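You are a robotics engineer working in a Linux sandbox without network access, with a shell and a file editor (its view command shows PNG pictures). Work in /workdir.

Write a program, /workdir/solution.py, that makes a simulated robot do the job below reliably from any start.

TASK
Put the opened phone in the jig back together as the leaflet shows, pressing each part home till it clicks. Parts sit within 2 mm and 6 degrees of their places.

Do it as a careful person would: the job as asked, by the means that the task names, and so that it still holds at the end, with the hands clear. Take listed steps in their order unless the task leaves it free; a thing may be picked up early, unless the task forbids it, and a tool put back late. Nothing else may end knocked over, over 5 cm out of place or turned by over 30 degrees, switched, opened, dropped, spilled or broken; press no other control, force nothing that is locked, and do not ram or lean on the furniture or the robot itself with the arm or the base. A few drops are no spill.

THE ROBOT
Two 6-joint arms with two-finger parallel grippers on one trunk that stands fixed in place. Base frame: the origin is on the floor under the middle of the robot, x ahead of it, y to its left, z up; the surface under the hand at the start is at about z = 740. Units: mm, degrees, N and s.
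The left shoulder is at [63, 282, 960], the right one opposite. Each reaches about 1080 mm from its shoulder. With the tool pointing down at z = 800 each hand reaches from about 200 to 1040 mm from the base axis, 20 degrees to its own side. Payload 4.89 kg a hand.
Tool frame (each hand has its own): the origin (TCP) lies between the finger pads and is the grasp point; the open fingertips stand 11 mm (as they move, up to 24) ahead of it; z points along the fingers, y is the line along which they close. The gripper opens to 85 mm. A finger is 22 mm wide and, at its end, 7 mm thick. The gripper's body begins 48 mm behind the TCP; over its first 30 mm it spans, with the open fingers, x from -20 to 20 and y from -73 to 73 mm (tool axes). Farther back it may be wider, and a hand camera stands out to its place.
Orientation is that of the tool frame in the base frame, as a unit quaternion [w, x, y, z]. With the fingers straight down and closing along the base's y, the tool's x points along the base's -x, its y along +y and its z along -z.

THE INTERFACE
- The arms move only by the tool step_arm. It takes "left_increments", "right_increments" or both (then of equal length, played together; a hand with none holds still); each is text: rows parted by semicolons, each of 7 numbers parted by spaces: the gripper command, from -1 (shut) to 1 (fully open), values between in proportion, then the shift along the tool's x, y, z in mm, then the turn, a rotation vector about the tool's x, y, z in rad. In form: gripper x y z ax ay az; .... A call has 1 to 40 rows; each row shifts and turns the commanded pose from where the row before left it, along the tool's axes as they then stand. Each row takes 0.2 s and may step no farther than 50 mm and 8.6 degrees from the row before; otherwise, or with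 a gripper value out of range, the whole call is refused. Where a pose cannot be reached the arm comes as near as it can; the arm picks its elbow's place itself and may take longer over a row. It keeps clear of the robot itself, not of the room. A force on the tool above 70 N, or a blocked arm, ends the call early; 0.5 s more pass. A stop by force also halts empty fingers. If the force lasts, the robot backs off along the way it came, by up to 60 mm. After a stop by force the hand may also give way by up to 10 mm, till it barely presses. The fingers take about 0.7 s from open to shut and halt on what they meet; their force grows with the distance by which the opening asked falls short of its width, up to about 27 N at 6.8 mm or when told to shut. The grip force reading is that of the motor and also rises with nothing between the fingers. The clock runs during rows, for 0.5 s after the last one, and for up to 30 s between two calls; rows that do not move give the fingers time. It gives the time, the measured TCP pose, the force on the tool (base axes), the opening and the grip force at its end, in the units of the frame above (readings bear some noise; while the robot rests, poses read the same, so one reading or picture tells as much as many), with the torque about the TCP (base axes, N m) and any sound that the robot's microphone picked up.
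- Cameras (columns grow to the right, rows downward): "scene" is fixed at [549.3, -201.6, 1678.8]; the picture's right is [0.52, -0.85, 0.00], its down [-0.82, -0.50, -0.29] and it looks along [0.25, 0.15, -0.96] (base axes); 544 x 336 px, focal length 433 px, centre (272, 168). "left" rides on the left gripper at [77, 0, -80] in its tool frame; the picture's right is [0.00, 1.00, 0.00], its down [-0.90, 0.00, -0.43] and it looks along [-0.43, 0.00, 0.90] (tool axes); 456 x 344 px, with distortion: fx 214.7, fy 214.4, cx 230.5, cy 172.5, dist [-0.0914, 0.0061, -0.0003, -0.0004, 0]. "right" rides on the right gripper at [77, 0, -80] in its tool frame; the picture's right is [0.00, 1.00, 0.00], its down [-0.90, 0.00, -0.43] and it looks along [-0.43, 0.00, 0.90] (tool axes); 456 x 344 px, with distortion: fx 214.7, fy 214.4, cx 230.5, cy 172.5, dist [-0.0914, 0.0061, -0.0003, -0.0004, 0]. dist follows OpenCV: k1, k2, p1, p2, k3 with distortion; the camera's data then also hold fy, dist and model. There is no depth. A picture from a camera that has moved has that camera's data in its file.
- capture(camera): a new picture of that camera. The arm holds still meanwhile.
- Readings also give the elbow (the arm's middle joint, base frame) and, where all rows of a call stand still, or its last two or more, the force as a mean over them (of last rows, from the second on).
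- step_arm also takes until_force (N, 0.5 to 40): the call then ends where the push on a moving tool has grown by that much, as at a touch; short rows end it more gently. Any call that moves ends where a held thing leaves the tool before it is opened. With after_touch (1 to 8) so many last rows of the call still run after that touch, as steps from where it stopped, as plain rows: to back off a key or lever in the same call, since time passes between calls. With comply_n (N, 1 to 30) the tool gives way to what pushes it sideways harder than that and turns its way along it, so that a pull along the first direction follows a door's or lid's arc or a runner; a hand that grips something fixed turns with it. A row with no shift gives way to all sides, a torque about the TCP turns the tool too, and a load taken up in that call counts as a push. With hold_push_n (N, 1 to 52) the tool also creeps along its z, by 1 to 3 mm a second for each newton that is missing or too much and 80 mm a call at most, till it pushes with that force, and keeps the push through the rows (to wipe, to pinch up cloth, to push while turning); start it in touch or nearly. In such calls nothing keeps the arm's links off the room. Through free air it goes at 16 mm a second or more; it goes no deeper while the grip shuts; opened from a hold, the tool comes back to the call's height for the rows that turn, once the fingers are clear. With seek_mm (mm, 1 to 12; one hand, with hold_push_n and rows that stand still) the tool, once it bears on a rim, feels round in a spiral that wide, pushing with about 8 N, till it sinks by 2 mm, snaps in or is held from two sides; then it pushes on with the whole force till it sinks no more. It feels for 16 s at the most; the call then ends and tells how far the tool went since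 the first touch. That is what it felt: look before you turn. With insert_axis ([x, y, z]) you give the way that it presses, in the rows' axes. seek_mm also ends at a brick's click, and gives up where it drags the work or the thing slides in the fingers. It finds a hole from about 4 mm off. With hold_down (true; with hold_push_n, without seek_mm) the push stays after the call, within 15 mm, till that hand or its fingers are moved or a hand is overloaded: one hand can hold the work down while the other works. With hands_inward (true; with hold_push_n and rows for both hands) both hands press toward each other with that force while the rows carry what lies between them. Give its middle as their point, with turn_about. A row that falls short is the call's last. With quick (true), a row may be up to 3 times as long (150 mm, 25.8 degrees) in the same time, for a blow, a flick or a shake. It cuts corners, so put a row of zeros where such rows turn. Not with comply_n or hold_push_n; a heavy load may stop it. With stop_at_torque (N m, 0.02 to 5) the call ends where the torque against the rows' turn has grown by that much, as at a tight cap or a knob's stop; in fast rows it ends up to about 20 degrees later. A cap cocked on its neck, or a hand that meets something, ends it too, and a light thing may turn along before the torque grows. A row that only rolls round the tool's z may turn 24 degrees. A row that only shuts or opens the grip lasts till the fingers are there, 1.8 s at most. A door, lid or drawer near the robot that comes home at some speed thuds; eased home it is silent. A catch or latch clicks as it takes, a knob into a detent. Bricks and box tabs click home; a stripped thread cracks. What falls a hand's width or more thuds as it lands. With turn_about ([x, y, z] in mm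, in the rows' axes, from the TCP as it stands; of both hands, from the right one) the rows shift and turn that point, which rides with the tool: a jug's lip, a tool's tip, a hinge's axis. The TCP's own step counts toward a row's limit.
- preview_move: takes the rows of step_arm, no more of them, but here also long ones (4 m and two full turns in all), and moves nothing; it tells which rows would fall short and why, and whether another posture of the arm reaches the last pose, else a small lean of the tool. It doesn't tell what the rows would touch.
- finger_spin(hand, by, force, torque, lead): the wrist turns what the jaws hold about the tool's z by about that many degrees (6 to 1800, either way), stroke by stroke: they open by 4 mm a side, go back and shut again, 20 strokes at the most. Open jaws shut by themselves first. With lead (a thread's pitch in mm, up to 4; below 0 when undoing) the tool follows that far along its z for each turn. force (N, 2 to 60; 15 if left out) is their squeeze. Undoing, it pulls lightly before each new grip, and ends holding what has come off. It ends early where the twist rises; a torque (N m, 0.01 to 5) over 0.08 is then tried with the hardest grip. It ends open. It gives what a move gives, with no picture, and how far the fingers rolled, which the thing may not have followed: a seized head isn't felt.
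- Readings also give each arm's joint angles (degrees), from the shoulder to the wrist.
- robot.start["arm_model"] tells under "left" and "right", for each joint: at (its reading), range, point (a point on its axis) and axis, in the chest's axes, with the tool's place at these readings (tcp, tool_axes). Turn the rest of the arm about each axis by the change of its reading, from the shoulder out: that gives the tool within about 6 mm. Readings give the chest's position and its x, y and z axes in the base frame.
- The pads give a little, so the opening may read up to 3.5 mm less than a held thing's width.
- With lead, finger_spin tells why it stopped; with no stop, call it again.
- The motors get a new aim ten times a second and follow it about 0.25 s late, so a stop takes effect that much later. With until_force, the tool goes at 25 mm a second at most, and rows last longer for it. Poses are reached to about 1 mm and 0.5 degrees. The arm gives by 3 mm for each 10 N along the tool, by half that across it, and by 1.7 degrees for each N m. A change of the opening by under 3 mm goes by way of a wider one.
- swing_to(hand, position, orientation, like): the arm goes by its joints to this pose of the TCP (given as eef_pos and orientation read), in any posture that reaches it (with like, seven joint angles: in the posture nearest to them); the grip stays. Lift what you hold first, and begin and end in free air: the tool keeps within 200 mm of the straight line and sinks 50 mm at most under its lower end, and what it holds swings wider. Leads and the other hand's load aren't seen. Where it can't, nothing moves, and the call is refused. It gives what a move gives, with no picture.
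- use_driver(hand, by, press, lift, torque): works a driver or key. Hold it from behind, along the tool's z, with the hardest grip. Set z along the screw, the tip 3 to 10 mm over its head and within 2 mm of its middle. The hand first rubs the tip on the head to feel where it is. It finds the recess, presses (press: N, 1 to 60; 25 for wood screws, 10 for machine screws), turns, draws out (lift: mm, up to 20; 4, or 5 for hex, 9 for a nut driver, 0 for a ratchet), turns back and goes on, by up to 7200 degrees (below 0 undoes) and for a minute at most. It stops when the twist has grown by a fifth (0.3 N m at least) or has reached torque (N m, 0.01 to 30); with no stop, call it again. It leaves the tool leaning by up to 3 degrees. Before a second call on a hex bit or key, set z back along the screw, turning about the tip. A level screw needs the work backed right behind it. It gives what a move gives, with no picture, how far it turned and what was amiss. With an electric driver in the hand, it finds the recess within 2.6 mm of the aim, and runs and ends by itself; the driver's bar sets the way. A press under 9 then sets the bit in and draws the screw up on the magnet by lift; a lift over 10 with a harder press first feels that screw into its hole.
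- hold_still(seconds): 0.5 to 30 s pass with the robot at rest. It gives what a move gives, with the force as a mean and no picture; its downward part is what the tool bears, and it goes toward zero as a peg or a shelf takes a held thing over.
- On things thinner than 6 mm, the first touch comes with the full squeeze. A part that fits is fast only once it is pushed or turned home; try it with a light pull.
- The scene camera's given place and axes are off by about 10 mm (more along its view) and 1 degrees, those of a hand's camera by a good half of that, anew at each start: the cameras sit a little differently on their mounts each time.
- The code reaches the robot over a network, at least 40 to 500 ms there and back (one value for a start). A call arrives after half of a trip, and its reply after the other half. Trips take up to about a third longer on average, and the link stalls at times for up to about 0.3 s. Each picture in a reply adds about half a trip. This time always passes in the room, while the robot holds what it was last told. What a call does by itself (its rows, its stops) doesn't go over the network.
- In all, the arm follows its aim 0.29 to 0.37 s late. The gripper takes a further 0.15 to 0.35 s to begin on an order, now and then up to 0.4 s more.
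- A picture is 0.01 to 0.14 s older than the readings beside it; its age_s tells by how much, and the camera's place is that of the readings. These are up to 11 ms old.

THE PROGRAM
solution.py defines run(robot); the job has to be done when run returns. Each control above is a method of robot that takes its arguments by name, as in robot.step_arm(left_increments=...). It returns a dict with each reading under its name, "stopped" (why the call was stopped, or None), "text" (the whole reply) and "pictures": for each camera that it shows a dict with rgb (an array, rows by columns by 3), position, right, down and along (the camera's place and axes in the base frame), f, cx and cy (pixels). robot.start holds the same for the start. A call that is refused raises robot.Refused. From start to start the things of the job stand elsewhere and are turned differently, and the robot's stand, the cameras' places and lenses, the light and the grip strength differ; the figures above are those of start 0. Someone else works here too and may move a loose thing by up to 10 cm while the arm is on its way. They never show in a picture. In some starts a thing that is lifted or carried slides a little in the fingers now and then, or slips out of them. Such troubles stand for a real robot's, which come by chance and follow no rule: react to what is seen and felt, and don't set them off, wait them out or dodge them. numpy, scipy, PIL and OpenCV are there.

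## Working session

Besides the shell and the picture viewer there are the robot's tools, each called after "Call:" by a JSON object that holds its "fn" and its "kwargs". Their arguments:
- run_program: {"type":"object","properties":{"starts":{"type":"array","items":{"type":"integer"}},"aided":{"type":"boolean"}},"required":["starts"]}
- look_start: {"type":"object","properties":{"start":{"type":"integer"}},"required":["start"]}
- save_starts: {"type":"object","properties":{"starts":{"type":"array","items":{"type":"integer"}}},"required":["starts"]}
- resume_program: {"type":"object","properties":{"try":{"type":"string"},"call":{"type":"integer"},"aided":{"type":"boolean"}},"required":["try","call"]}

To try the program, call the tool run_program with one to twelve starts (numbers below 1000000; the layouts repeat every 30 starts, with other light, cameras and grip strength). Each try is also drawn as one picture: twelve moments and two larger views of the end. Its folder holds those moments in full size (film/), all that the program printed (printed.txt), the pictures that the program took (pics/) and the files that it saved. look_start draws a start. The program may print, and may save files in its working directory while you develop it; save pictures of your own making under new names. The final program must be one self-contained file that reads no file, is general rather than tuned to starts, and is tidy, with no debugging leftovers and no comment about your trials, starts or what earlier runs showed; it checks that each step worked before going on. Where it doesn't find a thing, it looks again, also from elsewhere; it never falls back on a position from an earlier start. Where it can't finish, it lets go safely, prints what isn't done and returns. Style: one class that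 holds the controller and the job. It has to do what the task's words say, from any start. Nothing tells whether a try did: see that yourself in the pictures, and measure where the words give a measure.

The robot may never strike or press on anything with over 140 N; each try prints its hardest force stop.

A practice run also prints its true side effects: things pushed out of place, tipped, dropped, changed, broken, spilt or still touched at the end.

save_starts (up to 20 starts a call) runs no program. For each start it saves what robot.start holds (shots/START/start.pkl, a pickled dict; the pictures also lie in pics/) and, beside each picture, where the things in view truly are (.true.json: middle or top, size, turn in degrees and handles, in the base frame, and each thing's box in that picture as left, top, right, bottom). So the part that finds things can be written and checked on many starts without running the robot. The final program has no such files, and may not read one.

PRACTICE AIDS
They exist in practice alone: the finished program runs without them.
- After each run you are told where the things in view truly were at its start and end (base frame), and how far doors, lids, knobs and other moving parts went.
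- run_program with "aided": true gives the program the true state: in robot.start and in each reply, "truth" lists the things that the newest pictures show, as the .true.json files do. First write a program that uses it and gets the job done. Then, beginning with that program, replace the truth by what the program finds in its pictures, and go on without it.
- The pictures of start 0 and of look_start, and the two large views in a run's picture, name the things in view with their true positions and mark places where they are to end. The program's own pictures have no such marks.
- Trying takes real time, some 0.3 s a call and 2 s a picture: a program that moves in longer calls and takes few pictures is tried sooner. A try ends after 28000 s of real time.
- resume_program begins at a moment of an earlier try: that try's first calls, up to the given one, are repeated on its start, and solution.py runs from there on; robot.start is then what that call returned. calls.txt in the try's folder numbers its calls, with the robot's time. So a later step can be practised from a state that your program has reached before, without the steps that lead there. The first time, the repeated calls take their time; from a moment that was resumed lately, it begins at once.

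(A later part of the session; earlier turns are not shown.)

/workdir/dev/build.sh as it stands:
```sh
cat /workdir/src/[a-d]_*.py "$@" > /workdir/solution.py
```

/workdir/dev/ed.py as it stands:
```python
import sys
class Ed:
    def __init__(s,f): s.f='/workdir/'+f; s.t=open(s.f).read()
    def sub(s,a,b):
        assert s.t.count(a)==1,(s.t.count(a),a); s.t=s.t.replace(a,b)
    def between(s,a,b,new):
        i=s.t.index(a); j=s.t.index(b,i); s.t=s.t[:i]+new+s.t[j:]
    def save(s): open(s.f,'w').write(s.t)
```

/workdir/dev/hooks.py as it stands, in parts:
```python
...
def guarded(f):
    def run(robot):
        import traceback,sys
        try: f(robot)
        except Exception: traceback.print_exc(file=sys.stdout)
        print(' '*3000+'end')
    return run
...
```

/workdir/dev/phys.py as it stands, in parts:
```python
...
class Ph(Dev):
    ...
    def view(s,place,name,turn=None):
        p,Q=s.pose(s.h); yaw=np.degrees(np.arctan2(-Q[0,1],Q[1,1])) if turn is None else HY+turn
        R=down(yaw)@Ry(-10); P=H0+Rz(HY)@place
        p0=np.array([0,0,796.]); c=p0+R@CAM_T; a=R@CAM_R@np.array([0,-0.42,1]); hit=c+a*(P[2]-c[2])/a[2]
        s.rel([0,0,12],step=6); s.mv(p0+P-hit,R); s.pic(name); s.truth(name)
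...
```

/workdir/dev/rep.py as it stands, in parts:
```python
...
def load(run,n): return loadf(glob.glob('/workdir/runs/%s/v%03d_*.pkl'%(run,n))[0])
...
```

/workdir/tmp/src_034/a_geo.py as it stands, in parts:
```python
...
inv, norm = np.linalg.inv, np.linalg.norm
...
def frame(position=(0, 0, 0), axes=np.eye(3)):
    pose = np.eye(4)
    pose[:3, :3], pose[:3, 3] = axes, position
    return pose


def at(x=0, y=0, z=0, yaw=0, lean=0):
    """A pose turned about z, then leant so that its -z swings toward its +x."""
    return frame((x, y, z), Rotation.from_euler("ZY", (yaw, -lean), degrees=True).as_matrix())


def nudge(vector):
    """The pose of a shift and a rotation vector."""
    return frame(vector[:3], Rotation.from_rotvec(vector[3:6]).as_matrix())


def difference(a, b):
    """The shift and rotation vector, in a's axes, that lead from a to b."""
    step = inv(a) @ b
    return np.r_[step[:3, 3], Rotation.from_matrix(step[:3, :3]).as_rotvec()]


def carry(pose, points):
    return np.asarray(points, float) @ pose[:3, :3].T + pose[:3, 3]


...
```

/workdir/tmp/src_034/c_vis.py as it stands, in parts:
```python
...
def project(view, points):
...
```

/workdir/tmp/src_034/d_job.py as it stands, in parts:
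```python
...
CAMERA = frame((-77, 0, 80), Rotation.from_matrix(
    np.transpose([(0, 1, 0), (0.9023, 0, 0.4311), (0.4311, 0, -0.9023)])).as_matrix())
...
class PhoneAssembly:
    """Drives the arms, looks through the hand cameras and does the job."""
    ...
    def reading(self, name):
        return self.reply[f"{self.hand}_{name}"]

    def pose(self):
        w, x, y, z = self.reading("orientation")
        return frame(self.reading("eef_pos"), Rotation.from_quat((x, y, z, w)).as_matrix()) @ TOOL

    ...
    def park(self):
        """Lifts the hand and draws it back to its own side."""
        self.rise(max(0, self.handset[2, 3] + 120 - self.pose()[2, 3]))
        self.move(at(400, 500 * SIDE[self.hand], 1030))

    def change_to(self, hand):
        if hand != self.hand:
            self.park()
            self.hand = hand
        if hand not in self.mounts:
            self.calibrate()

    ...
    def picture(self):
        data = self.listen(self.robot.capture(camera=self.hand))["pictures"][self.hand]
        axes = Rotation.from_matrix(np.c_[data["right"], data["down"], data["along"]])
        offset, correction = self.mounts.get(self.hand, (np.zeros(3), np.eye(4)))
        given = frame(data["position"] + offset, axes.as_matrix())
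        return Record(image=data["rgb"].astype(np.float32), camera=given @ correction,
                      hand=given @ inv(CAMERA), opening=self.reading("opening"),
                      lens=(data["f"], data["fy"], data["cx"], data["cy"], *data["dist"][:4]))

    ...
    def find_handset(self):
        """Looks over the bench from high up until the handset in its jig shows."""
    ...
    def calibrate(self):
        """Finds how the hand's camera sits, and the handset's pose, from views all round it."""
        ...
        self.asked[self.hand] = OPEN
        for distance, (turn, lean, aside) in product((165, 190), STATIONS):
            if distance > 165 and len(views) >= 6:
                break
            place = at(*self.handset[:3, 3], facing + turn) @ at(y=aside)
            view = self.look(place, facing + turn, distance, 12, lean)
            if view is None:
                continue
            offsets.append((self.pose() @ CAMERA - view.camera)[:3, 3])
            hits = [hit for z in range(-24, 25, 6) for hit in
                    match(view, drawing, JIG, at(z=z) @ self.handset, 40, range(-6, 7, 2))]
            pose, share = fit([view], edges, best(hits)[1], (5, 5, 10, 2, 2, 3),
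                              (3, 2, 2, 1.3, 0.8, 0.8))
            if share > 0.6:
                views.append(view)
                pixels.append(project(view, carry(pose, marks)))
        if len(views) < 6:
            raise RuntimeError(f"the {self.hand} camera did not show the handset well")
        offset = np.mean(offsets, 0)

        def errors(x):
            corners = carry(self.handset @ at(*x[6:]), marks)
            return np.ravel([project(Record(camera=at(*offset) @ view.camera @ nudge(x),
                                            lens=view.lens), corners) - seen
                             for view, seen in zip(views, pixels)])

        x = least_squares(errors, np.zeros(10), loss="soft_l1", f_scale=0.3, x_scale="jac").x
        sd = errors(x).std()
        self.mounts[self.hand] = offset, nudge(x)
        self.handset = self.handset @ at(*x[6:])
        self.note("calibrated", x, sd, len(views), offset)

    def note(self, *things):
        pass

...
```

```bash
cd /workdir; for d in runs/034_start* runs/033_start* runs/02[3-9]_start* runs/03[0-2]_start*; do echo -n "$(basename $d) "; grep -h "calibrated right" $d/printed.txt | cut -c17-140 | head -1; echo; done | grep -v '^$' | grep sd | sort -k1,1 | awk '{k=$1; sub(/.*start/,"",k); if(!(k in s)){s[k]=1; print}}'
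```

```text
023_start13  [4.39 1.68 0.02] [ 0.2  -0.58  0.39] sd 0.20 8 [-0.23 -0.95  0.16] handset [-0.55  0.08  0.36  0.08] t 31.5
023_start14  [3.35 7.56 4.06] [-0.33  0.28  0.12] sd 0.16 8 [ 0.96 -0.22  0.23] handset [-0.07 -0.21  0.41 -0.04] t 33.2
023_start15  [-4.16  0.28 -5.21] [0.04 0.17 0.43] sd 0.18 8 [0.95 0.35 0.24] handset [-0.11 -0.2   0.27 -0.07] t 36.0
023_start16  [ 0.04 -0.5   3.75] [ 0.02 -0.02 -0.1 ] sd 0.19 8 [ 0.99 -0.77  0.27] handset [-0.1   0.38  0.13 -0.04] t 33.1
023_start18  [-1.5  -2.08 -0.56] [ 0.22 -0.36  0.39] sd 0.16 8 [-0.91  0.66  0.15] handset [-0.08  0.07  0.35 -0.02] t 33.0
023_start19  [-4.96  3.72  2.39] [ 0.43 -0.25 -0.37] sd 0.17 8 [0.86 0.16 0.3 ] handset [-0.34 -0.04  0.27  0.02] t 35.8
023_start20  [-6.61  3.94 -7.17] [0.1  0.86 0.38] sd 0.19 8 [-0.07  1.03  0.15] handset [-0.14 -0.43  0.09 -0.05] t 39.9
023_start21  [ 5.9   1.51 -2.5 ] [0.33 0.27 0.42] sd 0.17 8 [ 1.17 -0.58  0.26] handset [-0.07 -0.28  0.43 -0.14] t 35.4
023_start22  [ 2.43  1.84 -4.94] [-0.03  0.35 -0.39] sd 0.18 8 [-0.37 -1.    0.1 ] handset [-0.21 -0.08  0.15 -0.07] t 32.2
023_start23  [-2.66 -0.23  2.48] [ 0.13 -0.83  0.2 ] sd 0.16 8 [ 1.   -0.61  0.26] handset [ 0.04 -0.33  0.26 -0.  ] t 31.8
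023_start24  [ -3.08  -2.22 -14.7 ] [ 0.14 -0.32 -0.25] sd 0.18 8 [ 0.53 -0.98  0.85] handset [-0.22 -0.32  1.    0.01] t 36.7
023_start25  [1.59 0.4  1.73] [-0.45 -0.42 -0.32] sd 0.18 8 [-0.31  1.21  0.25] handset [-0.3  -0.07  0.39 -0.17] t 33.8
024_start0  [ 4.78 -0.31 -2.93] [-0.06 -0.19  0.78] sd 0.18 8 [0.69 0.43 0.17] handset [ 0.08 -0.13  0.09 -0.08] t 40.3
024_start1  [-2.   -2.39  6.88] [ 0.49 -0.39 -0.06] sd 0.18 8 [0.86 0.68 0.18] handset [-0.5   0.16  0.12 -0.03] t 35.2
024_start26  [-0.53  4.46 -5.35] [ 0.26 -0.12  0.51] sd 0.18 8 [0.75 0.05 0.14] handset [-0.33 -0.26  0.14 -0.11] t 37.2
024_start27  [ 1.47 -2.07  2.16] [0.32 0.48 0.55] sd 0.21 8 [-1.18  0.08  0.28] handset [-0.09  0.14  0.24  0.02] t 36.3
024_start28  [-3.44 -0.52 -4.81] [-0.05 -0.7  -0.43] sd 0.23 8 [ 0.49 -1.35  0.23] handset [-0.29 -0.42  0.17 -0.11] t 32.9
024_start29  [-0.76 -1.75 -7.56] [-0.25  0.48 -0.1 ] sd 0.17 8 [0.43 0.99 0.19] handset [-0.19 -0.16  0.06 -0.04] t 33.9
024_start5  [-5.11  2.35  6.71] [-0.02 -0.2   0.93] sd 0.16 8 [-1.11 -0.47  0.15] handset [-0.2  -0.04  0.26 -0.23] t 34.5
024_start8  [4.17 1.14 3.31] [-0.39 -0.31 -0.4 ] sd 0.19 8 [-0.78 -0.81  0.16] handset [-0.43  0.06  0.23 -0.1 ] t 32.9
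025_start10  [-2.29  5.5   2.51] [ 0.52  0.15 -0.27] sd 0.15 8 [ 0.79 -0.22  0.21] handset [-0.38  0.06  0.37 -0.08] t 33.2
025_start11  [ 4.28  2.09 -5.93] [-0.34  0.97  0.28] sd 0.25 8 [-0.95  0.52  0.35] handset [-0.25  0.24  0.09  0.  ] t 34.2
025_start12  [-2.72 -4.09 -5.19] [-0.06  0.41 -0.55] sd 0.18 8 [ 0.84 -0.76  0.1 ] handset [-0.59 -0.15  0.15  0.03] t 34.4
025_start17  [-0.63 -1.07  5.3 ] [0.13 0.21 0.16] sd 0.18 8 [0.88 0.26 0.02] handset [-0.27 -0.2   0.14 -0.09] t 33.2
025_start2  [-4.26  1.85  5.89] [ 0.   -0.44 -0.37] sd 0.17 8 [0.84 0.62 0.17] handset [-0.06  0.06  0.09 -0.13] t 36.1
025_start3  [1.53 4.17 1.43] [0.31 0.22 0.42] sd 0.20 8 [0.05 0.92 0.11] handset [-0.08 -0.26  0.11  0.06] t 40.1
025_start4  [-5.5   0.9   8.56] [0.61 0.67 0.03] sd 0.13 8 [ 1.22 -0.26  0.3 ] handset [-0.14 -0.15  0.14  0.02] t 34.0
025_start6  [ 4.   -4.33 -4.65] [ 0.63 -0.07  0.39] sd 0.17 8 [ 1.13 -0.69  0.21] handset [-0.    0.03  0.21 -0.16] t 33.0
025_start9  [-0.77  3.59  3.52] [-0.11 -0.41 -0.58] sd 0.21 8 [-1.12 -0.38  0.17] handset [-0.25 -0.24  0.35 -0.14] t 38.3
028_start7  [ 0.52  6.71 12.62] [-0.13  0.64 -0.19] sd 0.19 8 [-0.42  0.99  0.21] handset [-0.17  0.17  0.29  0.03] t 38.9
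034_start40  [ 7.9  -2.73 -6.06] [-0.56  0.38  0.44] sd 0.18 8 [ 0.66 -0.87  0.16] handset [ 0.1  -0.21  0.2   0.07] t 42.7
034_start41  [-0.56  6.57 -5.42] [-0.39 -0.09 -0.1 ] sd 0.20 8 [-0.67 -1.14  0.31] handset [-0.56 -0.13  0.28 -0.02] t 37.1
034_start42  [ 0.13  1.66 -5.27] [0.32 0.32 0.25] sd 0.17 8 [ 0.09 -1.31  0.09] handset [ 0.01 -0.12  0.14 -0.06] t 36.9
034_start43  [ -1.54   2.79 -13.62] [ 0.82 -0.2   0.79] sd 0.18 8 [-0.44  0.98  0.13] handset [-0.43 -0.43  0.1  -0.07] t 37.1
034_start44  [ 1.79  2.26 -5.65] [ 0.7  -0.32  0.84] sd 0.25 8 [-0.83 -0.3   0.15] handset [-0.47  0.04  0.24  0.05] t 35.0
034_start45  [ 5.65  2.37 -4.21] [ 0.41 -0.18 -0.23] sd 0.19 8 [-0.85 -0.85  0.21] handset [-0.21 -0.42  0.28  0.03] t 37.2
034_start46  [-1.53  1.16 -6.48] [-0.3  -0.41 -0.13] sd 0.16 8 [-1.02  0.46  0.19] handset [-0.13 -0.48  0.26 -0.18] t 36.7
034_start47  [2.58 1.89 7.94] [0.03 0.68 0.09] sd 0.19 8 [-0.5  -0.64  0.2 ] handset [-0.19 -0.02  0.2  -0.11] t 35.3
034_start48  [-3.07  0.81 -2.14] [ 0.65 -0.69 -0.57] sd 0.17 8 [ 0.84 -1.11  0.24] handset [-0.36 -0.02  0.26 -0.13] t 42.9
034_start49  [  0.94   1.63 -16.89] [ 0.17 -0.55  0.95] sd 0.18 8 [-0.63 -1.56  2.83] handset [-0.33 -0.75  2.87  0.05] t 35.5
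```

```bash
cd /workdir; grep -v '^ *$' runs/034_start47/printed.txt | cut -c1-170 | sed -n '/== large can/,$p' | head -70; ls runs/034_start49 | head -8; head -30 runs/034_start49/calls.txt | cut -c1-200
```

```text
== large can t 481.4 v 74
  measured m0.64 q1.00 tilt 0 g4 [-184.95  -20.84    0.2   163.11] true [  -0.54    0.56 -180.  ] tilt 0 z [-2.  1.]
  gripped right 22 yaw 28 lean 0 [0.09 0.21 0.49] op 21.8 12.0 true [-0.07  0.24 -0.24] tilt 1 z [-2.  1.]
  over [-0.3   0.2   8.73  0.2 ] low 8.7 op 21.8/12.3 true [0.3  0.2  0.61] tilt 2 z [10. 13.]
  releasing [ 0.26 -0.22  3.43  0.2 ] low 3.4 op 21.8/12.0 f [-0.6, 0.8, -0.2]
  inspected m0.70 q1.00 [-0.03  0.01 -0.29] true [-0.    0.4  -0.19] tilt 0 z [2. 5.]
   HEARD ['snap'] t 543.4
  pressed [-0.    0.26] low 3.2 op 0.1/15.0 f [-1.0, 0.3, 1.5]
  inspected m0.69 q1.00 [ 0.2  -0.44 -0.37] true [-0.01 -1.01 -0.19] tilt 0 z [1. 4.]
  done large can True
== large camera t 549.0 v 84
  measured m0.72 q0.98 tilt 1 g0 [-192.71  181.9     3.62   73.7 ] true [ -0.52  -0.11 -90.59] tilt 0 z [0. 4.]
calibrated left [ -1.7    0.06 -17.71] [0.55 0.49 0.36] sd 0.20 8 [-0.48  0.92  4.02] handset [-1.24 -0.1   3.58 -0.18] t 600.4
  gripped left 11 yaw 29 lean 0 [ 0.14 -0.27 -0.22] op 10.7 11.2 true [ -0.5    0.13 -89.71] tilt 0 z [0. 4.]
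  over [ 0.01 -0.01  9.89 -0.29] low 10.8 op 10.7/11.6 true [ -0.25   0.15 -89.82] tilt 0 z [14. 18.]
  releasing [ 0.09 -0.18  3.39  0.22] low 4.2 op 10.7/11.7 f [-0.3, -0.6, -1.1]
  inspected m0.63 q0.91 [-1.41 -0.47 -0.56] true [ -0.24  -1.27 -90.12] tilt 1 z [3. 8.]
   HEARD ['snap'] t 653.0
  pressed [-0.1   0.56] low 1.9 op 0.0/17.5 f [0.0, 0.3, 0.4]
  inspected m0.58 q0.91 [ 0.19 -0.66 -9.11] true [   1.88   -0.57 -100.12] tilt 0 z [1. 6.]
The large camera has clicked, but looks off its place.
  done large camera False
== sim card t 658.6 v 102
  measured m0.83 q1.00 tilt 5 g2 [208.27  58.45  -3.32   7.85] true [ 0.34 -0.44  1.53] tilt 0 z [0. 1.]
  examined m1.80 L0.96 tilt 3 [208.21  58.25  -2.82   8.49] true [ 0.43 -0.28  0.71] tilt 0 z [0. 1.]
  gripped right 22.0 yaw 53 lean 20 [-0.47  0.36  0.1 ] op 21.7 6.8 true [-0.67  0.    0.69] tilt 5 z [0. 3.]
  over [ 0.54 -0.22 10.09  0.2 ] low 8.5 op 21.7/6.6 true [ 0.02 -0.56 -0.32] tilt 5 z [15. 18.]
  releasing [0.54 0.07 5.39 0.2 ] low 3.8 op 21.7/6.7 f [0.2, -0.6, -0.5]
  inspected m0.73 q0.77 [ 1.21 -0.5  -1.4 ] true [ 1.98 -0.77 -1.12] tilt 0 z [3. 4.]
   HEARD ['snap'] t 743.0
  pressed [ 1.2  -0.56] low -1.4 op 0.0/15.0 f [-1.6, -1.2, 7.8]
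  inspected m0.73 q0.85 [ 1.66  0.21 -0.61] true [ 1.27 -0.07 -1.12] tilt 0 z [2. 3.]
  done sim card True
== camera cover t 748.9 v 116
  measured m0.57 q0.85 tilt 1 g0 [-216.87  120.18   -3.23  -16.78] true [ 0.52 -0.42 -0.04] tilt 0 z [-3.  1.]
  examined m1.59 L0.79 tilt 0 [-216.64  120.03   -2.45  -16.75] true [ 0.25 -0.32 -0.07] tilt 0 z [-3.  1.]
  gripped right 61.4 yaw 118 lean 20 [-0.19  0.44 -0.01] op 61.6 6.3 true [ 0.17  0.09 -0.33] tilt 3 z [-3.  4.]
  over [ 1.02 -0.89  7.15 -0.13] low 8.4 op 61.6/6.6 true [ 0.23 -0.44  0.31] tilt 3 z [12. 19.]
  releasing [ 0.45 -0.02  2.94  0.03] low 4.2 op 61.6/6.4 f [-0.2, 0.0, 0.0]
  inspected m0.39 q0.71 [ 1.07  0.81 -0.23] true [1.25 0.07 0.18] tilt 0 z [3. 7.]
   HEARD ['snap'] t 829.2
  pressed [0.75 0.28] low 2.2 op 0.0/15.0 f [-0.6, -0.1, 1.8]
  inspected m0.33 q0.59 [ 1.29  1.09 -0.24] true [1.25 0.07 0.18] tilt 0 z [2. 6.]
  examined m1.38 L0.85 tilt 1 [-50.57   0.4    2.14   0.07] true [-0.1  -0.44  0.12] tilt 0 z [2. 6.]
  done camera cover True
== loudspeaker t 846.2 v 134
  measured m0.76 q0.98 tilt 0 g0 [159.38 -32.23  -1.92   8.94] true [ 0.02 -0.37  0.24] tilt 0 z [-2.  2.]
  examined m1.72 L0.99 tilt 0 [159.37 -32.27  -1.85   8.85] true [ 0.03 -0.32  0.33] tilt 0 z [-2.  2.]
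  gripped right 61.4 yaw -36 lean 20 [ 0.04 -0.07 -0.21] op 61.4 7.0 true [-0.02 -0.29 -0.55] tilt 1 z [-2.  3.]
  over [ 1.62 -0.31  6.46 -0.08] low 7.7 op 61.4/6.7 true [0.45 0.33 0.26] tilt 1 z [12. 17.]
  releasing [-0.12 -0.53  3.36  0.03] low 4.6 op 61.4/6.9 f [-0.1, -0.2, 0.4]
  inspected m0.81 q0.98 [ 1.11  0.49 -0.  ] true [ 1.35 -0.69  0.18] tilt 0 z [3. 7.]
   HEARD ['snap'] t 933.0
  pressed [0.15 0.65] low 1.7 op 0.2/15.3 f [-2.0, -0.1, 8.1]
  inspected m0.77 q0.97 [ 1.5   0.84 -0.04] true [2.06 0.02 0.18] tilt 0 z [2. 6.]
  done loudspeaker True
== battery t 936.6 v 148
  measured m0.74 q1.00 tilt 0 g4 [ 201.68 -109.68    1.88 -171.35] true [ 0.23 -0.19  0.53] tilt 0 z [0. 5.]
  examined m1.76 L0.87 tilt 0 [ 201.55 -109.56    2.09 -171.34] true [ 0.1  -0.06  0.53] tilt 0 z [0. 5.]
  gripped right 44.0 yaw -36 lean 20 [0.38 0.15 0.36] op 44.0 9.4 true [0.07 0.1  0.32] tilt 0 z [0. 5.]
  over [1.15 0.73 7.99 0.1 ] low 9.0 op 44.0/9.0 true [0.34 0.06 0.09] tilt 0 z [11. 16.]
  releasing [0.37 0.37 2.19 0.1 ] low 3.2 op 44.0/9.6 f [1.1, -0.1, 0.3]
  inspected m0.63 q1.00 [ 1.26  0.78 -0.11] true [1.5  0.78 0.18] tilt 0 z [1. 6.]
   HEARD ['snap'] t 1016.3
  pressed [1.36 0.07] low 1.6 op 0.0/15.3 f [-2.1, -0.4, 8.2]
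  inspected m0.59 q0.49 [0.85 1.06 1.02] true [1.5  0.78 0.18] tilt 0 z [0. 5.]
  done battery True
== back cover t 1020.1 v 162
  measured m0.64 q0.94 tilt 0 g2 [ 86.22 157.77   2.91   2.73] true [-0.2  -0.37  0.46] tilt 0 z [3. 8.]
  examined m1.60 L0.85 tilt 0 [ 86.22 157.5    2.87   2.75] true [-0.19 -0.1   0.44] tilt 0 z [3. 8.]
calls.txt
film
film.png
pics
printed.txt
solution.py
v001_find_handset_start.pkl
v002_calibrate_start.pkl
1 1.6 s step_arm
2 3.9 s step_arm
3 6.4 s step_arm
4 6.5 s capture
5 9.7 s step_arm
6 9.7 s capture
7 13.9 s step_arm
8 14.0 s capture
9 17.2 s step_arm
10 17.2 s capture
11 21.4 s step_arm
12 21.5 s capture
13 25.6 s step_arm
14 25.6 s capture
15 28.8 s step_arm
16 28.8 s capture
17 33.0 s step_arm
18 33.0 s capture
19 35.5 s step_arm
20 35.6 s capture
21 39.0 s step_arm
22 39.1 s capture
23 44.8 s step_arm
24 44.9 s capture
25 50.6 s step_arm
26 50.7 s capture
27 56.1 s step_arm
28 56.2 s capture
29 61.3 s step_arm
30 61.4 s capture
```

```bash
cd /workdir; cat > dev/x12.py <<'EOF'
class Y(Logged):
    def picture(self):
        robot=self.robot; outer=self; got={}
        class Spy:
            def capture(s,**k):
                r=robot.capture(**k); got['r']=r; return r
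        self.robot=Spy(); v=PhoneAssembly.picture(self); self.robot=robot
        d=got['r']['pictures'][self.hand]
        given=frame(d['position'],np.c_[d['right'],d['down'],d['along']])
        self.log.append((self.hand,self.pose(),given,v.lens))
        if len(self.log)==1: print(list(got['r'].keys()), got['r']['text'][:600], {k:v for k,v in d.items() if k!='rgb'})
        return v
def run(robot):
    j=Y(robot); j.log=[]
    j.hand='left'; j.park(); j.hand='right'; j.find_handset(); j.calibrate(); j.change_to('left'); j.park()
    pickle.dump(j.log,open('log.pkl','wb'))
run=guarded(run)
EOF
sh dev/build.sh dev/hooks.py dev/x12.py
```

```text
(no output)
```

Call:
{"fn": "run_program", "kwargs": {"starts": [49,47,24,43], "aided": true}}

```text
start 49: the program ran to its end; ended at 78 s after 40 calls; force stops 0; side effects: none; picture: runs/035_start49/film.png
truly, at the start (base frame, mm): earpiece middle [660.0, 75.0, 755.0], turned -37.0 degrees; green port board middle [927.0, -178.0, 755.0], turned -29.0 degrees; blue main board middle [549.0, 38.0, 754.0], turned 53.0 degrees; large shield can middle [585.0, -31.0, 753.0], turned -37.0 degrees; small shield can middle [621.0, 20.0, 753.0], turned -37.0 degrees; large camera middle [648.0, 162.0, 755.0], turned -37.0 degrees; sim card middle [969.0, -107.0, 753.0], turned -29.0 degrees; grey camera cover middle [603.0, 113.0, 752.0], turned -37.0 degrees; black loudspeaker middle [875.0, -148.0, 753.0], turned -29.0 degrees; orange-tipped battery middle [860.0, -235.0, 756.0], turned 151.0 degrees; teal back cover middle [835.0, 34.0, 758.0], turned -47.0 degrees; open handset middle [742.0, -50.0, 754.0], turned -45.0 degrees; blue parts rest middle [605.0, 69.0, 746.0], turned -37.0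 degrees; blue parts rest middle [902.0, -161.0, 746.0], turned -29.0 degrees; charger board middle [967.0, -313.0, 757.0], turned -45.0 degrees
truly, at the end (base frame, mm): coin motor middle [915.0, -77.0, 755.0], turned -29.0 degrees; green port board middle [927.0, -178.0, 755.0], turned -29.0 degrees; blue main board middle [549.0, 38.0, 754.0], turned 53.0 degrees; large shield can middle [585.0, -31.0, 753.0], turned -37.0 degrees; small shield can middle [621.0, 20.0, 753.0], turned -37.0 degrees; sim card middle [969.0, -107.0, 753.0], turned -29.0 degrees; grey camera cover middle [603.0, 113.0, 752.0], turned -37.0 degrees; black loudspeaker middle [875.0, -148.0, 753.0], turned -29.0 degrees; orange-tipped battery middle [860.0, -235.0, 756.0], turned 151.0 degrees; teal back cover middle [835.0, 34.0, 758.0], turned -47.0 degrees
                                                                                                                                                                                                                                                                                                                                                                                                                                                                                                                                                                                                                                                                                                                                                                                                                                                                                                                                                                                                                                                                                                                                                                                                                                                                                                                                                                                                                                                                                                                                                                                                   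                                                                                                                                                                                                                                                                                                                                                                                                                                                                                                                                                                                                                                                                                                                                                                                                                                                                                                                                                                                             end

start 47: the program ran to its end; ended at 77 s after 40 calls; force stops 0; side effects: none; picture: runs/035_start47/film.png
truly, at the start (base frame, mm): green port board middle [879.0, -220.0, 755.0], turned -36.0 degrees; blue main board middle [594.0, 144.0, 754.0], turned 28.0 degrees; large shield can middle [597.0, 66.0, 753.0], turned -62.0 degrees; small shield can middle [651.0, 97.0, 753.0], turned -62.0 degrees; large camera middle [735.0, 215.0, 755.0], turned -62.0 degrees; sim card middle [930.0, -156.0, 753.0], turned -36.0 degrees; grey camera cover middle [674.0, 189.0, 752.0], turned -62.0 degrees; black loudspeaker middle [831.0, -185.0, 753.0], turned -36.0 degrees; orange-tipped battery middle [806.0, -269.0, 756.0], turned 144.0 degrees; teal back cover middle [914.0, 1.0, 758.0], turned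 -42.0 degrees; blue parts rest middle [657.0, 149.0, 746.0], turned -62.0 degrees; open handset middle [742.0, -50.0, 754.0], turned -45.0 degrees; blue parts rest middle [856.0, -201.0, 746.0], turned -36.0 degrees
truly, at the end (base frame, mm): green port board middle [879.0, -220.0, 755.0], turned -36.0 degrees; blue main board middle [594.0, 144.0, 754.0], turned 28.0 degrees; large shield can middle [597.0, 66.0, 753.0], turned -62.0 degrees; small shield can middle [651.0, 97.0, 753.0], turned -62.0 degrees; sim card middle [930.0, -156.0, 753.0], turned -36.0 degrees; grey camera cover middle [674.0, 189.0, 752.0], turned -62.0 degrees; black loudspeaker middle [831.0, -185.0, 753.0], turned -36.0 degrees; orange-tipped battery middle [806.0, -269.0, 756.0], turned 144.0 degrees; teal back cover middle [914.0, 1.0, 758.0], turned -42.0 degrees
                                                                                                                                                                                                                                                                                                                                                                                                                                                                                                                                                                                                                                                                                                                                                                                                                                                                                                                                                                                                                                                                                                                                                                                                                                                                                                                                                                                                                                                                                                                                                                                           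                                                                                                                                                                                                                                                                                                                                                                                                                                                                                                                                                                                                                                                                                                                                                                                                                                                                                                                                                                                                     end

start 24: the program ran to its end; ended at 86 s after 40 calls; force stops 0; side effects: none; picture: runs/035_start24/film.png
truly, at the start (base frame, mm): earpiece middle [632.0, 105.0, 755.0], turned -56.0 degrees; small camera middle [675.0, 138.0, 755.0], turned -56.0 degrees; green port board middle [917.0, -212.0, 755.0], turned -39.0 degrees; blue main board middle [515.0, 107.0, 754.0], turned 34.0 degrees; large shield can middle [526.0, 30.0, 753.0], turned -56.0 degrees; small shield can middle [577.0, 66.0, 753.0], turned -56.0 degrees; large camera middle [650.0, 191.0, 755.0], turned -56.0 degrees; sim card middle [970.0, -150.0, 753.0], turned -39.0 degrees; grey camera cover middle [591.0, 159.0, 752.0], turned -56.0 degrees; black loudspeaker middle [870.0, -174.0, 753.0], turned -39.0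 degrees; orange-tipped battery middle [842.0, -258.0, 756.0], turned 141.0 degrees; teal back cover middle [816.0, 51.0, 758.0], turned -52.0 degrees; open handset middle [742.0, -50.0, 754.0], turned -45.0 degrees; blue parts rest middle [578.0, 117.0, 746.0], turned -56.0 degrees; blue parts rest middle [895.0, -192.0, 746.0], turned -39.0 degrees; phone leaflet middle [914.0, 235.0, 873.0], turned -42.0 degrees
truly, at the end (base frame, mm): green port board middle [917.0, -212.0, 755.0], turned -39.0 degrees; blue main board middle [515.0, 107.0, 754.0], turned 34.0 degrees; large shield can middle [526.0, 30.0, 753.0], turned -56.0 degrees; small shield can middle [577.0, 66.0, 753.0], turned -56.0 degrees; large camera middle [650.0, 191.0, 755.0], turned -56.0 degrees; grey camera cover middle [591.0, 159.0, 752.0], turned -56.0 degrees; black loudspeaker middle [870.0, -174.0, 753.0], turned -39.0 degrees; orange-tipped battery middle [842.0, -258.0, 756.0], turned 141.0 degrees; teal back cover middle [816.0, 51.0, 758.0], turned -52.0 degrees
                                                                                                                                                                                                                                                                                                                                                                                                                                                                                                                                                                                                                                                                                                                                                                                                                                                                                                                                                                                                                                                                                                                                                                                                                                                                                                                                                                             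                                                                                                                                                                                                                                                                                                                                                                                                                                                                                                                                                                                                                                                                                                                                                                                                                                                                                                                                                                                                                                                                                                                                                                                                                   end

start 43: the program ran to its end; ended at 80 s after 40 calls; force stops 0; side effects: none; picture: runs/035_start43/film.png
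truly, at the start (base frame, mm): earpiece middle [665.0, 98.0, 755.0], turned -51.0 degrees; green port board middle [899.0, -208.0, 755.0], turned -29.0 degrees; blue main board middle [549.0, 89.0, 754.0], turned 39.0 degrees; large shield can middle [567.0, 13.0, 753.0], turned -51.0 degrees; small shield can middle [614.0, 54.0, 753.0], turned -51.0 degrees; large camera middle [675.0, 185.0, 755.0], turned -51.0 degrees; sim card middle [941.0, -137.0, 753.0], turned -29.0 degrees; grey camera cover middle [619.0, 148.0, 752.0], turned -51.0 degrees; black loudspeaker middle [847.0, -178.0, 753.0], turned -29.0 degrees; orange-tipped battery middle [832.0, -265.0, 756.0], turned 151.0 degrees; teal back cover middle [816.0, 31.0, 758.0], turned -41.0 degrees; blue parts rest middle [611.0, 105.0, 746.0], turned -51.0 degrees; blue parts rest middle [874.0, -191.0, 746.0], turned -29.0 degrees; blue parts rest middle [816.0, 31.0, 749.0], turned -41.0 degrees; phone leaflet middle [977.0, 130.0, 873.0], turned -46.0 degrees; open handset middle [742.0, -49.0, 754.0], turned -45.0 degrees
truly, at the end (base frame, mm): green port board middle [899.0, -208.0, 755.0], turned -29.0 degrees; blue main board middle [549.0, 89.0, 754.0], turned 39.0 degrees; large shield can middle [567.0, 13.0, 753.0], turned -51.0 degrees; small shield can middle [614.0, 54.0, 753.0], turned -51.0 degrees; sim card middle [941.0, -137.0, 753.0], turned -29.0 degrees; grey camera cover middle [619.0, 148.0, 752.0], turned -51.0 degrees; black loudspeaker middle [847.0, -178.0, 753.0], turned -29.0 degrees; orange-tipped battery middle [832.0, -265.0, 756.0], turned 151.0 degrees; teal back cover middle [816.0, 31.0, 758.0], turned -41.0 degrees
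                                                                                                                                                                                                                                                                                                                                                                                                                                                                                                                                                                                                                                                                                                                                                                                                                                                                                                                                                                                                                                                                                                                                                                                                                                                                                                                                                                                                                                                                                                                                                                                                                                                                                                                                                                                                                                                                                                                                                                                                                                                                                                                                                                                                                                                                                                                                                                                                                                                                                                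                                                                                                end
```

```bash
cd /workdir; grep -v '^ *$' runs/035_start49/printed.txt | cut -c1-700; cat > dev/t23.py <<'EOF'
import sys,pickle,glob,numpy as np
sys.path.insert(0,'/workdir')
exec(open('src/a_geo.py').read()+open('src/b_draw.py').read()+open('src/c_vis.py').read()+open('src/d_job.py').read())
np.set_printoptions(suppress=True,precision=2,linewidth=200)
for d in sorted(glob.glob('runs/%s*'%sys.argv[1])):
    log=pickle.load(open(d+'/log.pkl','rb'))
    for hand in('right','left'):
        L=[l for l in log if l[0]==hand]
        A=np.vstack([np.c_[np.eye(3),l[1][:3,:3]] for l in L]); y=np.concatenate([(l[2]-l[1]@CAMERA)[:3,3] for l in L])
        x=np.linalg.lstsq(A,y,rcond=None)[0]
        rot=np.degrees([difference(l[1]@CAMERA,l[2])[3:] for l in L])
        print(d[-7:],hand,'base',x[:3],'tool',x[3:],'cam',x[3:]@CAMERA[:3,:3],'res %.2f'%(A@x-y).std(),'rot',rot.mean(0),rot.std(0),np.array(L[0][3][:4]))
        if d.endswith('49') and hand=='right': print(y.reshape(-1,3))
EOF
python3 dev/t23.py 035; grep -h calibrated runs/035*/printed.txt
```

```text
['stopped', 'text', 'taken', 'truth', 'pictures'] taken {'position': array([ 585.1,    0.6, 1074.4]), 'right': array([-0.,  1.,  0.]), 'down': array([0.9 , 0.  , 0.43]), 'along': array([ 0.43,  0.  , -0.9 ]), 'f': 214.7, 'cx': 230.5, 'cy': 172.5, 'fy': 214.4, 'dist': array([-0.09,  0.01, -0.  , -0.  ,  0.  ]), 'model': 'radial', 'age_s': 0.02}
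calibrated right [  1.25   1.7  -16.69] [ 0.24 -0.66  1.02] sd 0.19 8 [-0.63 -1.59  2.88] handset [-0.29 -0.83  2.67 -0.08] t 35.4
calibrated left [ 3.65  1.83 -3.35] [0.03 0.32 0.05] sd 0.16 8 [-0.04  0.64  0.56] handset [-0.28 -0.15  0.17  0.01] t 71.5
                                                                                                                                                                                                                                                                                                                                                                                                                                                                                                                                                                                                                                                                                                                            
start24 right base [-0.68  0.83 -0.2 ] tool [ 0.42  0.04 -0.71] cam [0.04 0.07 0.82] res 0.15 rot [ 0.04 -0.01  0.02] [0.04 0.06 0.04] [214.7 214.4 230.5 172.5]
start24 left base [ 0.39 -0.33 -0.69] tool [ 0.07 -0.05  0.03] cam [-0.05  0.08 -0.  ] res 0.08 rot [ 0.07 -0.01 -0.01] [0.04 0.03 0.03] [214.7 214.4 230.5 172.5]
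start43 right base [ 0.5  -0.98  0.17] tool [ 0.05 -0.02 -0.26] cam [-0.02 -0.07  0.26] res 0.20 rot [ 0.13  0.01 -0.01] [0.05 0.09 0.07] [214.7 214.4 230.5 172.5]
start43 left base [-0.3   0.55 -0.89] tool [ 0.17 -0.01  0.24] cam [-0.01  0.25 -0.14] res 0.15 rot [ 0.07 -0.09 -0.05] [0.08 0.08 0.05] [214.7 214.4 230.5 172.5]
start47 right base [0.55 0.63 0.07] tool [ 0.07 -0.02 -0.25] cam [-0.02 -0.04  0.26] res 0.11 rot [ 0.06  0.03 -0.01] [0.07 0.04 0.04] [214.7 214.4 230.5 172.5]
start47 left base [-0.3  -0.31 -0.37] tool [ 1.78  0.07 -3.99] cam [ 0.07 -0.11  4.36] res 0.12 rot [ 0.05  0.01 -0.02] [0.03 0.04 0.05] [214.7 214.4 230.5 172.5]
start49 right base [ 0.2   1.12 -0.2 ] tool [ 1.39  0.05 -2.81] cam [0.05 0.05 3.13] res 0.11 rot [ 0.04  0.02 -0.05] [0.04 0.05 0.06] [214.7 214.4 230.5 172.5]
[[ 1.6   1.2  -2.8 ]
 [ 0.8   1.74 -3.15]
 [ 0.32  1.02 -3.44]
 [ 2.07 -0.55 -2.22]
 [ 1.68  2.94 -2.25]
 [-1.64  2.82 -2.32]
 [ 0.15  1.29 -3.38]
 [ 0.86  1.94 -3.29]
 [ 0.83  1.52 -3.01]]
start49 left base [-0.06 -0.62 -0.39] tool [ 0.16  0.11 -0.18] cam [0.11 0.07 0.24] res 0.12 rot [ 0.08  0.02 -0.05] [0.04 0.06 0.03] [214.7 214.4 230.5 172.5]
calibrated right [ -2.92  -2.17 -14.5 ] [ 0.18 -0.34 -0.21] sd 0.18 8 [ 0.58 -0.98  0.89] handset [-0.32 -0.26  0.93 -0.06] t 39.3
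calibrated left [-1.54  2.26 -2.3 ] [-0.02  0.34  0.51] sd 0.20 8 [-0.4   0.36  0.66] handset [-0.33 -0.19 -0.01 -0.15] t 78.7
calibrated right [ -1.16   2.94 -13.81] [ 0.85 -0.29  0.7 ] sd 0.20 8 [-0.53  0.96  0.05] handset [-0.38 -0.42  0.22 -0.04] t 36.5
calibrated left [-0.87  0.52  2.05] [-0.44 -0.8   0.22] sd 0.25 8 [ 0.25 -0.49  0.66] handset [-0.39 -0.57 -0.06 -0.11] t 73.4
calibrated right [2.54 2.08 7.9 ] [0.08 0.69 0.11] sd 0.18 8 [-0.58 -0.63  0.16] handset [-0.25 -0.02  0.29 -0.15] t 35.1
calibrated left [ -1.69  -0.62 -17.99] [0.32 0.41 0.49] sd 0.20 8 [-0.33  0.81  4.13] handset [-0.99 -0.11  3.77 -0.31] t 70.9
calibrated right [  1.25   1.7  -16.69] [ 0.24 -0.66  1.02] sd 0.19 8 [-0.63 -1.59  2.88] handset [-0.29 -0.83  2.67 -0.08] t 35.4
calibrated left [ 3.65  1.83 -3.35] [0.03 0.32 0.05] sd 0.16 8 [-0.04  0.64  0.56] handset [-0.28 -0.15  0.17  0.01] t 71.5
```

```bash
cd /workdir; cat >> dev/t23.py <<'EOF'
        A=np.vstack([np.c_[np.eye(3),l[2][:3,2]] for l in L]); x=np.linalg.lstsq(A,y,rcond=None)[0]; print('     4-par',x,'res %.2f'%(A@x-y).std())
EOF
python3 dev/t23.py 035 | grep -v '^ *\['
python3 - <<'EOF'
import sys; sys.path.insert(0,'dev')
from ed import Ed
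e=Ed('src/d_job.py')
e.sub('''        offset, correction = self.mounts.get(self.hand, (np.zeros(3), np.eye(4)))
        given = frame(data["position"] + offset, axes.as_matrix())
        return Record(image=data["rgb"].astype(np.float32), camera=given @ correction,
                      hand=given @ inv(CAMERA), opening=self.reading("opening"),''',
'''        offset, mount, correction = self.mounts.get(self.hand, (np.zeros(3), CAMERA, np.eye(4)))
        given = frame(data["position"] + offset, axes.as_matrix())
        return Record(image=data["rgb"].astype(np.float32), camera=given @ correction,
                      hand=given @ inv(mount), opening=self.reading("opening"),''')
e.sub('''            offsets.append((self.pose() @ CAMERA - view.camera)[:3, 3])
''','')
e.sub('''                pixels.append(project(view, carry(pose, marks)))
''','''                pixels.append(project(view, carry(pose, marks)))
                offsets.append((self.pose() @ CAMERA - view.camera)[:3, 3])
''')
e.sub('''        offset = np.mean(offsets, 0)
''','''
        # The camera's given place differs from the hand's readings by a shift that is fixed in
        # the room and by one along its view.
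        rates = np.vstack([np.c_[np.eye(3), -view.camera[:3, 2]] for view in views])
        *offset, ahead = np.linalg.lstsq(rates, np.ravel(offsets), rcond=None)[0]
''')
e.sub('''self.mounts[self.hand] = offset, nudge(x)''','''self.mounts[self.hand] = offset, CAMERA @ at(z=ahead), nudge(x)''')
e.sub('''self.note("calibrated", x, sd, len(views), offset)''','''self.note("calibrated", x, sd, len(views), np.r_[offset, ahead])''')
e.save()
EOF
sh dev/build.sh dev/hooks.py
```

```text
start24 right base [-0.68  0.83 -0.2 ] tool [ 0.42  0.04 -0.71] cam [0.04 0.07 0.82] res 0.15 rot [ 0.04 -0.01  0.02] [0.04 0.06 0.04] [214.7 214.4 230.5 172.5]
     4-par [-0.68  0.86 -0.1   0.9 ] res 0.15
start24 left base [ 0.39 -0.33 -0.69] tool [ 0.07 -0.05  0.03] cam [-0.05  0.08 -0.  ] res 0.08 rot [ 0.07 -0.01 -0.01] [0.04 0.03 0.03] [214.7 214.4 230.5 172.5]
     4-par [ 0.39 -0.35 -0.59  0.08] res 0.09
start43 right base [ 0.5  -0.98  0.17] tool [ 0.05 -0.02 -0.26] cam [-0.02 -0.07  0.26] res 0.20 rot [ 0.13  0.01 -0.01] [0.05 0.09 0.07] [214.7 214.4 230.5 172.5]
     4-par [ 0.5  -1.    0.07  0.18] res 0.20
start43 left base [-0.3   0.55 -0.89] tool [ 0.17 -0.01  0.24] cam [-0.01  0.25 -0.14] res 0.15 rot [ 0.07 -0.09 -0.05] [0.08 0.08 0.05] [214.7 214.4 230.5 172.5]
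     4-par [-0.27  0.51 -0.55  0.14] res 0.17
start47 right base [0.55 0.63 0.07] tool [ 0.07 -0.02 -0.25] cam [-0.02 -0.04  0.26] res 0.11 rot [ 0.06  0.03 -0.01] [0.07 0.04 0.04] [214.7 214.4 230.5 172.5]
     4-par [0.55 0.61 0.01 0.21] res 0.11
start47 left base [-0.3  -0.31 -0.37] tool [ 1.78  0.07 -3.99] cam [ 0.07 -0.11  4.36] res 0.12 rot [ 0.05  0.01 -0.02] [0.03 0.04 0.05] [214.7 214.4 230.5 172.5]
     4-par [-0.3  -0.28 -0.51  4.24] res 0.13
start49 right base [ 0.2   1.12 -0.2 ] tool [ 1.39  0.05 -2.81] cam [0.05 0.05 3.13] res 0.11 rot [ 0.04  0.02 -0.05] [0.04 0.05 0.06] [214.7 214.4 230.5 172.5]
     4-par [ 0.19  1.15 -0.14  3.19] res 0.12
start49 left base [-0.06 -0.62 -0.39] tool [ 0.16  0.11 -0.18] cam [0.11 0.07 0.24] res 0.12 rot [ 0.08  0.02 -0.05] [0.04 0.06 0.03] [214.7 214.4 230.5 172.5]
     4-par [-0.01 -0.59 -0.3   0.31] res 0.14
```

Call:
{"fn": "run_program", "kwargs": {"starts": [49,47,50,51,52,53,54,55,56,57,58,59], "aided": true}}

```text
start 49: the program ran to its end; ended at 903 s after 620 calls; force stops 0; side effects: none; picture: runs/036_start49/film.png
truly, at the start (base frame, mm): earpiece middle [660.0, 75.0, 755.0], turned -37.0 degrees; green port board middle [927.0, -178.0, 755.0], turned -29.0 degrees; blue main board middle [549.0, 38.0, 754.0], turned 53.0 degrees; large shield can middle [585.0, -31.0, 753.0], turned -37.0 degrees; small shield can middle [621.0, 20.0, 753.0], turned -37.0 degrees; large camera middle [648.0, 162.0, 755.0], turned -37.0 degrees; sim card middle [969.0, -107.0, 753.0], turned -29.0 degrees; grey camera cover middle [603.0, 113.0, 752.0], turned -37.0 degrees; black loudspeaker middle [875.0, -148.0, 753.0], turned -29.0 degrees; orange-tipped battery middle [860.0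, -235.0, 756.0], turned 151.0 degrees; teal back cover middle [835.0, 34.0, 758.0], turned -47.0 degrees; open handset middle [742.0, -50.0, 754.0], turned -45.0 degrees; blue parts rest middle [605.0, 69.0, 746.0], turned -37.0 degrees; blue parts rest middle [902.0, -161.0, 746.0], turned -29.0 degrees; charger board middle [967.0, -313.0, 757.0], turned -45.0 degrees
truly, at the end (base frame, mm): blue main board middle [739.0, -46.0, 754.0], turned -45.0 degrees; large shield can middle [738.0, -22.0, 755.0], turned -45.0 degrees; small shield can middle [698.0, -31.0, 755.0], turned -45.0 degrees; grey camera cover middle [706.0, -13.0, 757.0], turned -45.0 degrees; black loudspeaker middle [784.0, -91.0, 757.0], turned -45.0 degrees; orange-tipped battery middle [751.0, -69.0, 756.0], turned -45.0 degrees; teal back cover middle [743.0, -50.0, 758.0], turned -45.0 degrees
                                                                                                                                                                                                                                                                                                                                                                                                                                                                                                                                                                                                                                                                                                                                                                                                                                                                                                                                                                                                                                                                                                                                                                                                                                                                                                                                                                                                                                                                                                                                                               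                                                                                                                                                                                                                                                                                                                                                                                                                                                                                                                                                                                                                                                                                                                                                                                                                                                                                                                                                                                                                                 end

start 47: the program ran to its end; ended at 1015 s after 689 calls; force stops 0; side effects: none; picture: runs/036_start47/film.png
truly, at the start (base frame, mm): green port board middle [879.0, -220.0, 755.0], turned -36.0 degrees; blue main board middle [594.0, 144.0, 754.0], turned 28.0 degrees; large shield can middle [597.0, 66.0, 753.0], turned -62.0 degrees; small shield can middle [651.0, 97.0, 753.0], turned -62.0 degrees; large camera middle [735.0, 215.0, 755.0], turned -62.0 degrees; sim card middle [930.0, -156.0, 753.0], turned -36.0 degrees; grey camera cover middle [674.0, 189.0, 752.0], turned -62.0 degrees; black loudspeaker middle [831.0, -185.0, 753.0], turned -36.0 degrees; orange-tipped battery middle [806.0, -269.0, 756.0], turned 144.0 degrees; teal back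 cover middle [914.0, 1.0, 758.0], turned -42.0 degrees; blue parts rest middle [657.0, 149.0, 746.0], turned -62.0 degrees; open handset middle [742.0, -50.0, 754.0], turned -45.0 degrees; blue parts rest middle [856.0, -201.0, 746.0], turned -36.0 degrees
truly, at the end (base frame, mm): teal back cover middle [742.0, -50.0, 758.0], turned -45.0 degrees
                                                                                                                                                                                                                                                                                                                                                                                                                                                                                                                                                                                                                                                                                                                                                                                                                                                                                                                                                                                                                                                                                                                                                                                                                                                                                                                                                                                                                                                                                                                                                                                                                                                                                                                                                                                                                                                                                                                                                                                                                                                                                                                       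                                                                                                                                                                                                                                                                                                                                                                                                                                                                         end

start 50: the program ran to its end; ended at 1008 s after 655 calls; force stops 0; side effects: none; picture: runs/036_start50/film.png
truly, at the start (base frame, mm): earpiece middle [622.0, 117.0, 755.0], turned -24.0 degrees; small camera middle [640.0, 169.0, 755.0], turned -24.0 degrees; green port board middle [931.0, -171.0, 755.0], turned -39.0 degrees; blue main board middle [523.0, 56.0, 754.0], turned 66.0 degrees; large shield can middle [574.0, -3.0, 753.0], turned -24.0 degrees; small shield can middle [597.0, 54.0, 753.0], turned -24.0 degrees; large camera middle [591.0, 199.0, 755.0], turned -24.0 degrees; sim card middle [984.0, -109.0, 753.0], turned -39.0 degrees; grey camera cover middle [559.0, 141.0, 752.0], turned -24.0 degrees; black loudspeaker middle [884.0, -133.0, 753.0], turned -39.0 degrees; orange-tipped battery middle [855.0, -216.0, 756.0], turned 141.0 degrees; teal back cover middle [810.0, 39.0, 758.0], turned -42.0 degrees; open handset middle [742.0, -50.0, 754.0], turned -45.0 degrees; blue parts rest middle [570.0, 99.0, 746.0], turned -24.0 degrees; blue parts rest middle [810.0, 39.0, 749.0], turned -42.0 degrees; blue parts rest middle [909.0, -150.0, 746.0], turned -39.0 degrees
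truly, at the end (base frame, mm): earpiece middle [699.0, -7.0, 755.0], turned -47.0 degrees; green port board middle [777.0, -96.0, 755.0], turned -45.0 degrees; blue main board middle [739.0, -46.0, 754.0], turned -45.0 degrees; large shield can middle [738.0, -22.0, 755.0], turned -45.0 degrees; small shield can middle [698.0, -31.0, 755.0], turned -46.0 degrees; large camera middle [711.0, -18.0, 756.0], turned 45.0 degrees; grey camera cover middle [706.0, -13.0, 757.0], turned -45.0 degrees; black loudspeaker middle [783.0, -91.0, 757.0], turned -45.0 degrees; orange-tipped battery middle [751.0, -69.0, 756.0], turned -45.0 degrees; teal back cover middle [743.0, -50.0, 758.0], turned -45.0 degrees
                                                                                                                                                                                                                                                                                                                                                                                                                                                                                                                                                                                                                                                                                                                                                                                                                                                                                                                                                                                                                                                                                                                                                                                                                                                                                                                                                                                                                                                                                                                                                                                                                                                                                                                                                    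                                                                                                                                                                                                                                                                                                                                                                                                                                                                                                                                                                                                                                                                                                                                                                                                                                            end

start 51: the program ran to its end; ended at 979 s after 680 calls; force stops 0; side effects: none; picture: runs/036_start51/film.png
truly, at the start (base frame, mm): earpiece middle [654.0, 76.0, 755.0], turned -31.0 degrees; small camera middle [679.0, 124.0, 755.0], turned -31.0 degrees; green port board middle [917.0, -213.0, 755.0], turned -47.0 degrees; blue main board middle [547.0, 28.0, 754.0], turned 59.0 degrees; large shield can middle [590.0, -37.0, 753.0], turned -31.0 degrees; small shield can middle [620.0, 17.0, 753.0], turned -31.0 degrees; large camera middle [634.0, 161.0, 755.0], turned -31.0 degrees; sim card middle [978.0, -158.0, 753.0], turned -47.0 degrees; grey camera cover middle [594.0, 108.0, 752.0], turned -31.0 degrees; black loudspeaker middle [876.0, -169.0, 753.0], turned -47.0 degrees; orange-tipped battery middle [836.0, -248.0, 756.0], turned 133.0 degrees; teal back cover middle [851.0, 16.0, 758.0], turned -37.0 degrees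; blue parts rest middle [600.0, 64.0, 746.0], turned -31.0 degrees; open handset middle [742.0, -50.0, 754.0], turned -45.0 degrees; blue parts rest middle [898.0, -190.0, 746.0], turned -47.0 degrees; charger board middle [967.0, -313.0, 757.0], turned -45.0 degrees
truly, at the end (base frame, mm): green port board middle [778.0, -96.0, 755.0], turned -45.0 degrees; blue main board middle [739.0, -45.0, 754.0], turned -45.0 degrees; large shield can middle [738.0, -22.0, 755.0], turned -45.0 degrees; small shield can middle [698.0, -30.0, 755.0], turned -45.0 degrees; large camera middle [711.0, -18.0, 756.0], turned 45.0 degrees; grey camera cover middle [706.0, -13.0, 757.0], turned -45.0 degrees; black loudspeaker middle [784.0, -90.0, 757.0], turned -45.0 degrees; orange-tipped battery middle [752.0, -69.0, 756.0], turned -45.0 degrees; teal back cover middle [743.0, -49.0, 758.0], turned -45.0 degrees
                                                                                                                                                                                                                                                                                                                                                                                                                                                                                                                                                                                                                                                                                                                                                                                                                                                                                                                                                                                                                                                                                                                                                                                                                                                                                                                                                                                                                                                                                                                                   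                                                                                                                                                                                                                                                                                                                                                                                                                                                                                                                                                                                                                                                                                                                                                                                                                                                                                                                                                                                                                                                             end

start 52: the program ran to its end; ended at 998 s after 662 calls; force stops 0; side effects: none; picture: runs/036_start52/film.png
truly, at the start (base frame, mm): earpiece middle [608.0, 94.0, 755.0], turned -36.0 degrees; small camera middle [637.0, 140.0, 755.0], turned -36.0 degrees; green port board middle [885.0, -250.0, 755.0], turned -51.0 degrees; blue main board middle [498.0, 54.0, 754.0], turned 54.0 degrees; large shield can middle [536.0, -14.0, 753.0], turned -36.0 degrees; small shield can middle [570.0, 38.0, 753.0], turned -36.0 degrees; large camera middle [595.0, 180.0, 755.0], turned -36.0 degrees; sim card middle [950.0, -200.0, 753.0], turned -51.0 degrees; grey camera cover middle [551.0, 130.0, 752.0], turned -36.0 degrees; black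 loudspeaker middle [847.0, -204.0, 753.0], turned -51.0 degrees; orange-tipped battery middle [801.0, -279.0, 756.0], turned 129.0 degrees; teal back cover middle [819.0, 45.0, 758.0], turned -49.0 degrees; phone leaflet middle [927.0, 192.0, 873.0], turned -50.0 degrees; blue parts rest middle [554.0, 86.0, 746.0], turned -36.0 degrees; blue parts rest middle [819.0, 45.0, 749.0], turned -49.0 degrees; open handset middle [742.0, -50.0, 754.0], turned -45.0 degrees
truly, at the end (base frame, mm): earpiece middle [699.0, -7.0, 755.0], turned -45.0 degrees; small camera middle [712.0, 5.0, 755.0], turned 46.0 degrees; small shield can middle [698.0, -31.0, 755.0], turned -42.0 degrees; large camera middle [711.0, -18.0, 756.0], turned 46.0 degrees; sim card middle [716.0, -44.0, 755.0], turned -43.0 degrees; grey camera cover middle [706.0, -13.0, 757.0], turned -46.0 degrees; teal back cover middle [743.0, -50.0, 758.0], turned -45.0 degrees
                                                                                                                                                                                                                                                                                                                                                                                                                                                                                                                                                                                                                                                                                                                                                                                                                                                                                                                                                                                                                                                                                                                                                                                                                                                                                                                                                                                                                                                                                               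                                                                                                                                                                                                                                                                                                                                                                                                                                                                                                                                                                                                                                                                                                                                                                                                                                                                                                                                                                                                                                                                                                 end

start 53: the program ran to its end; ended at 995 s after 599 calls; force stops 0; side effects: none; picture: runs/036_start53/film.png
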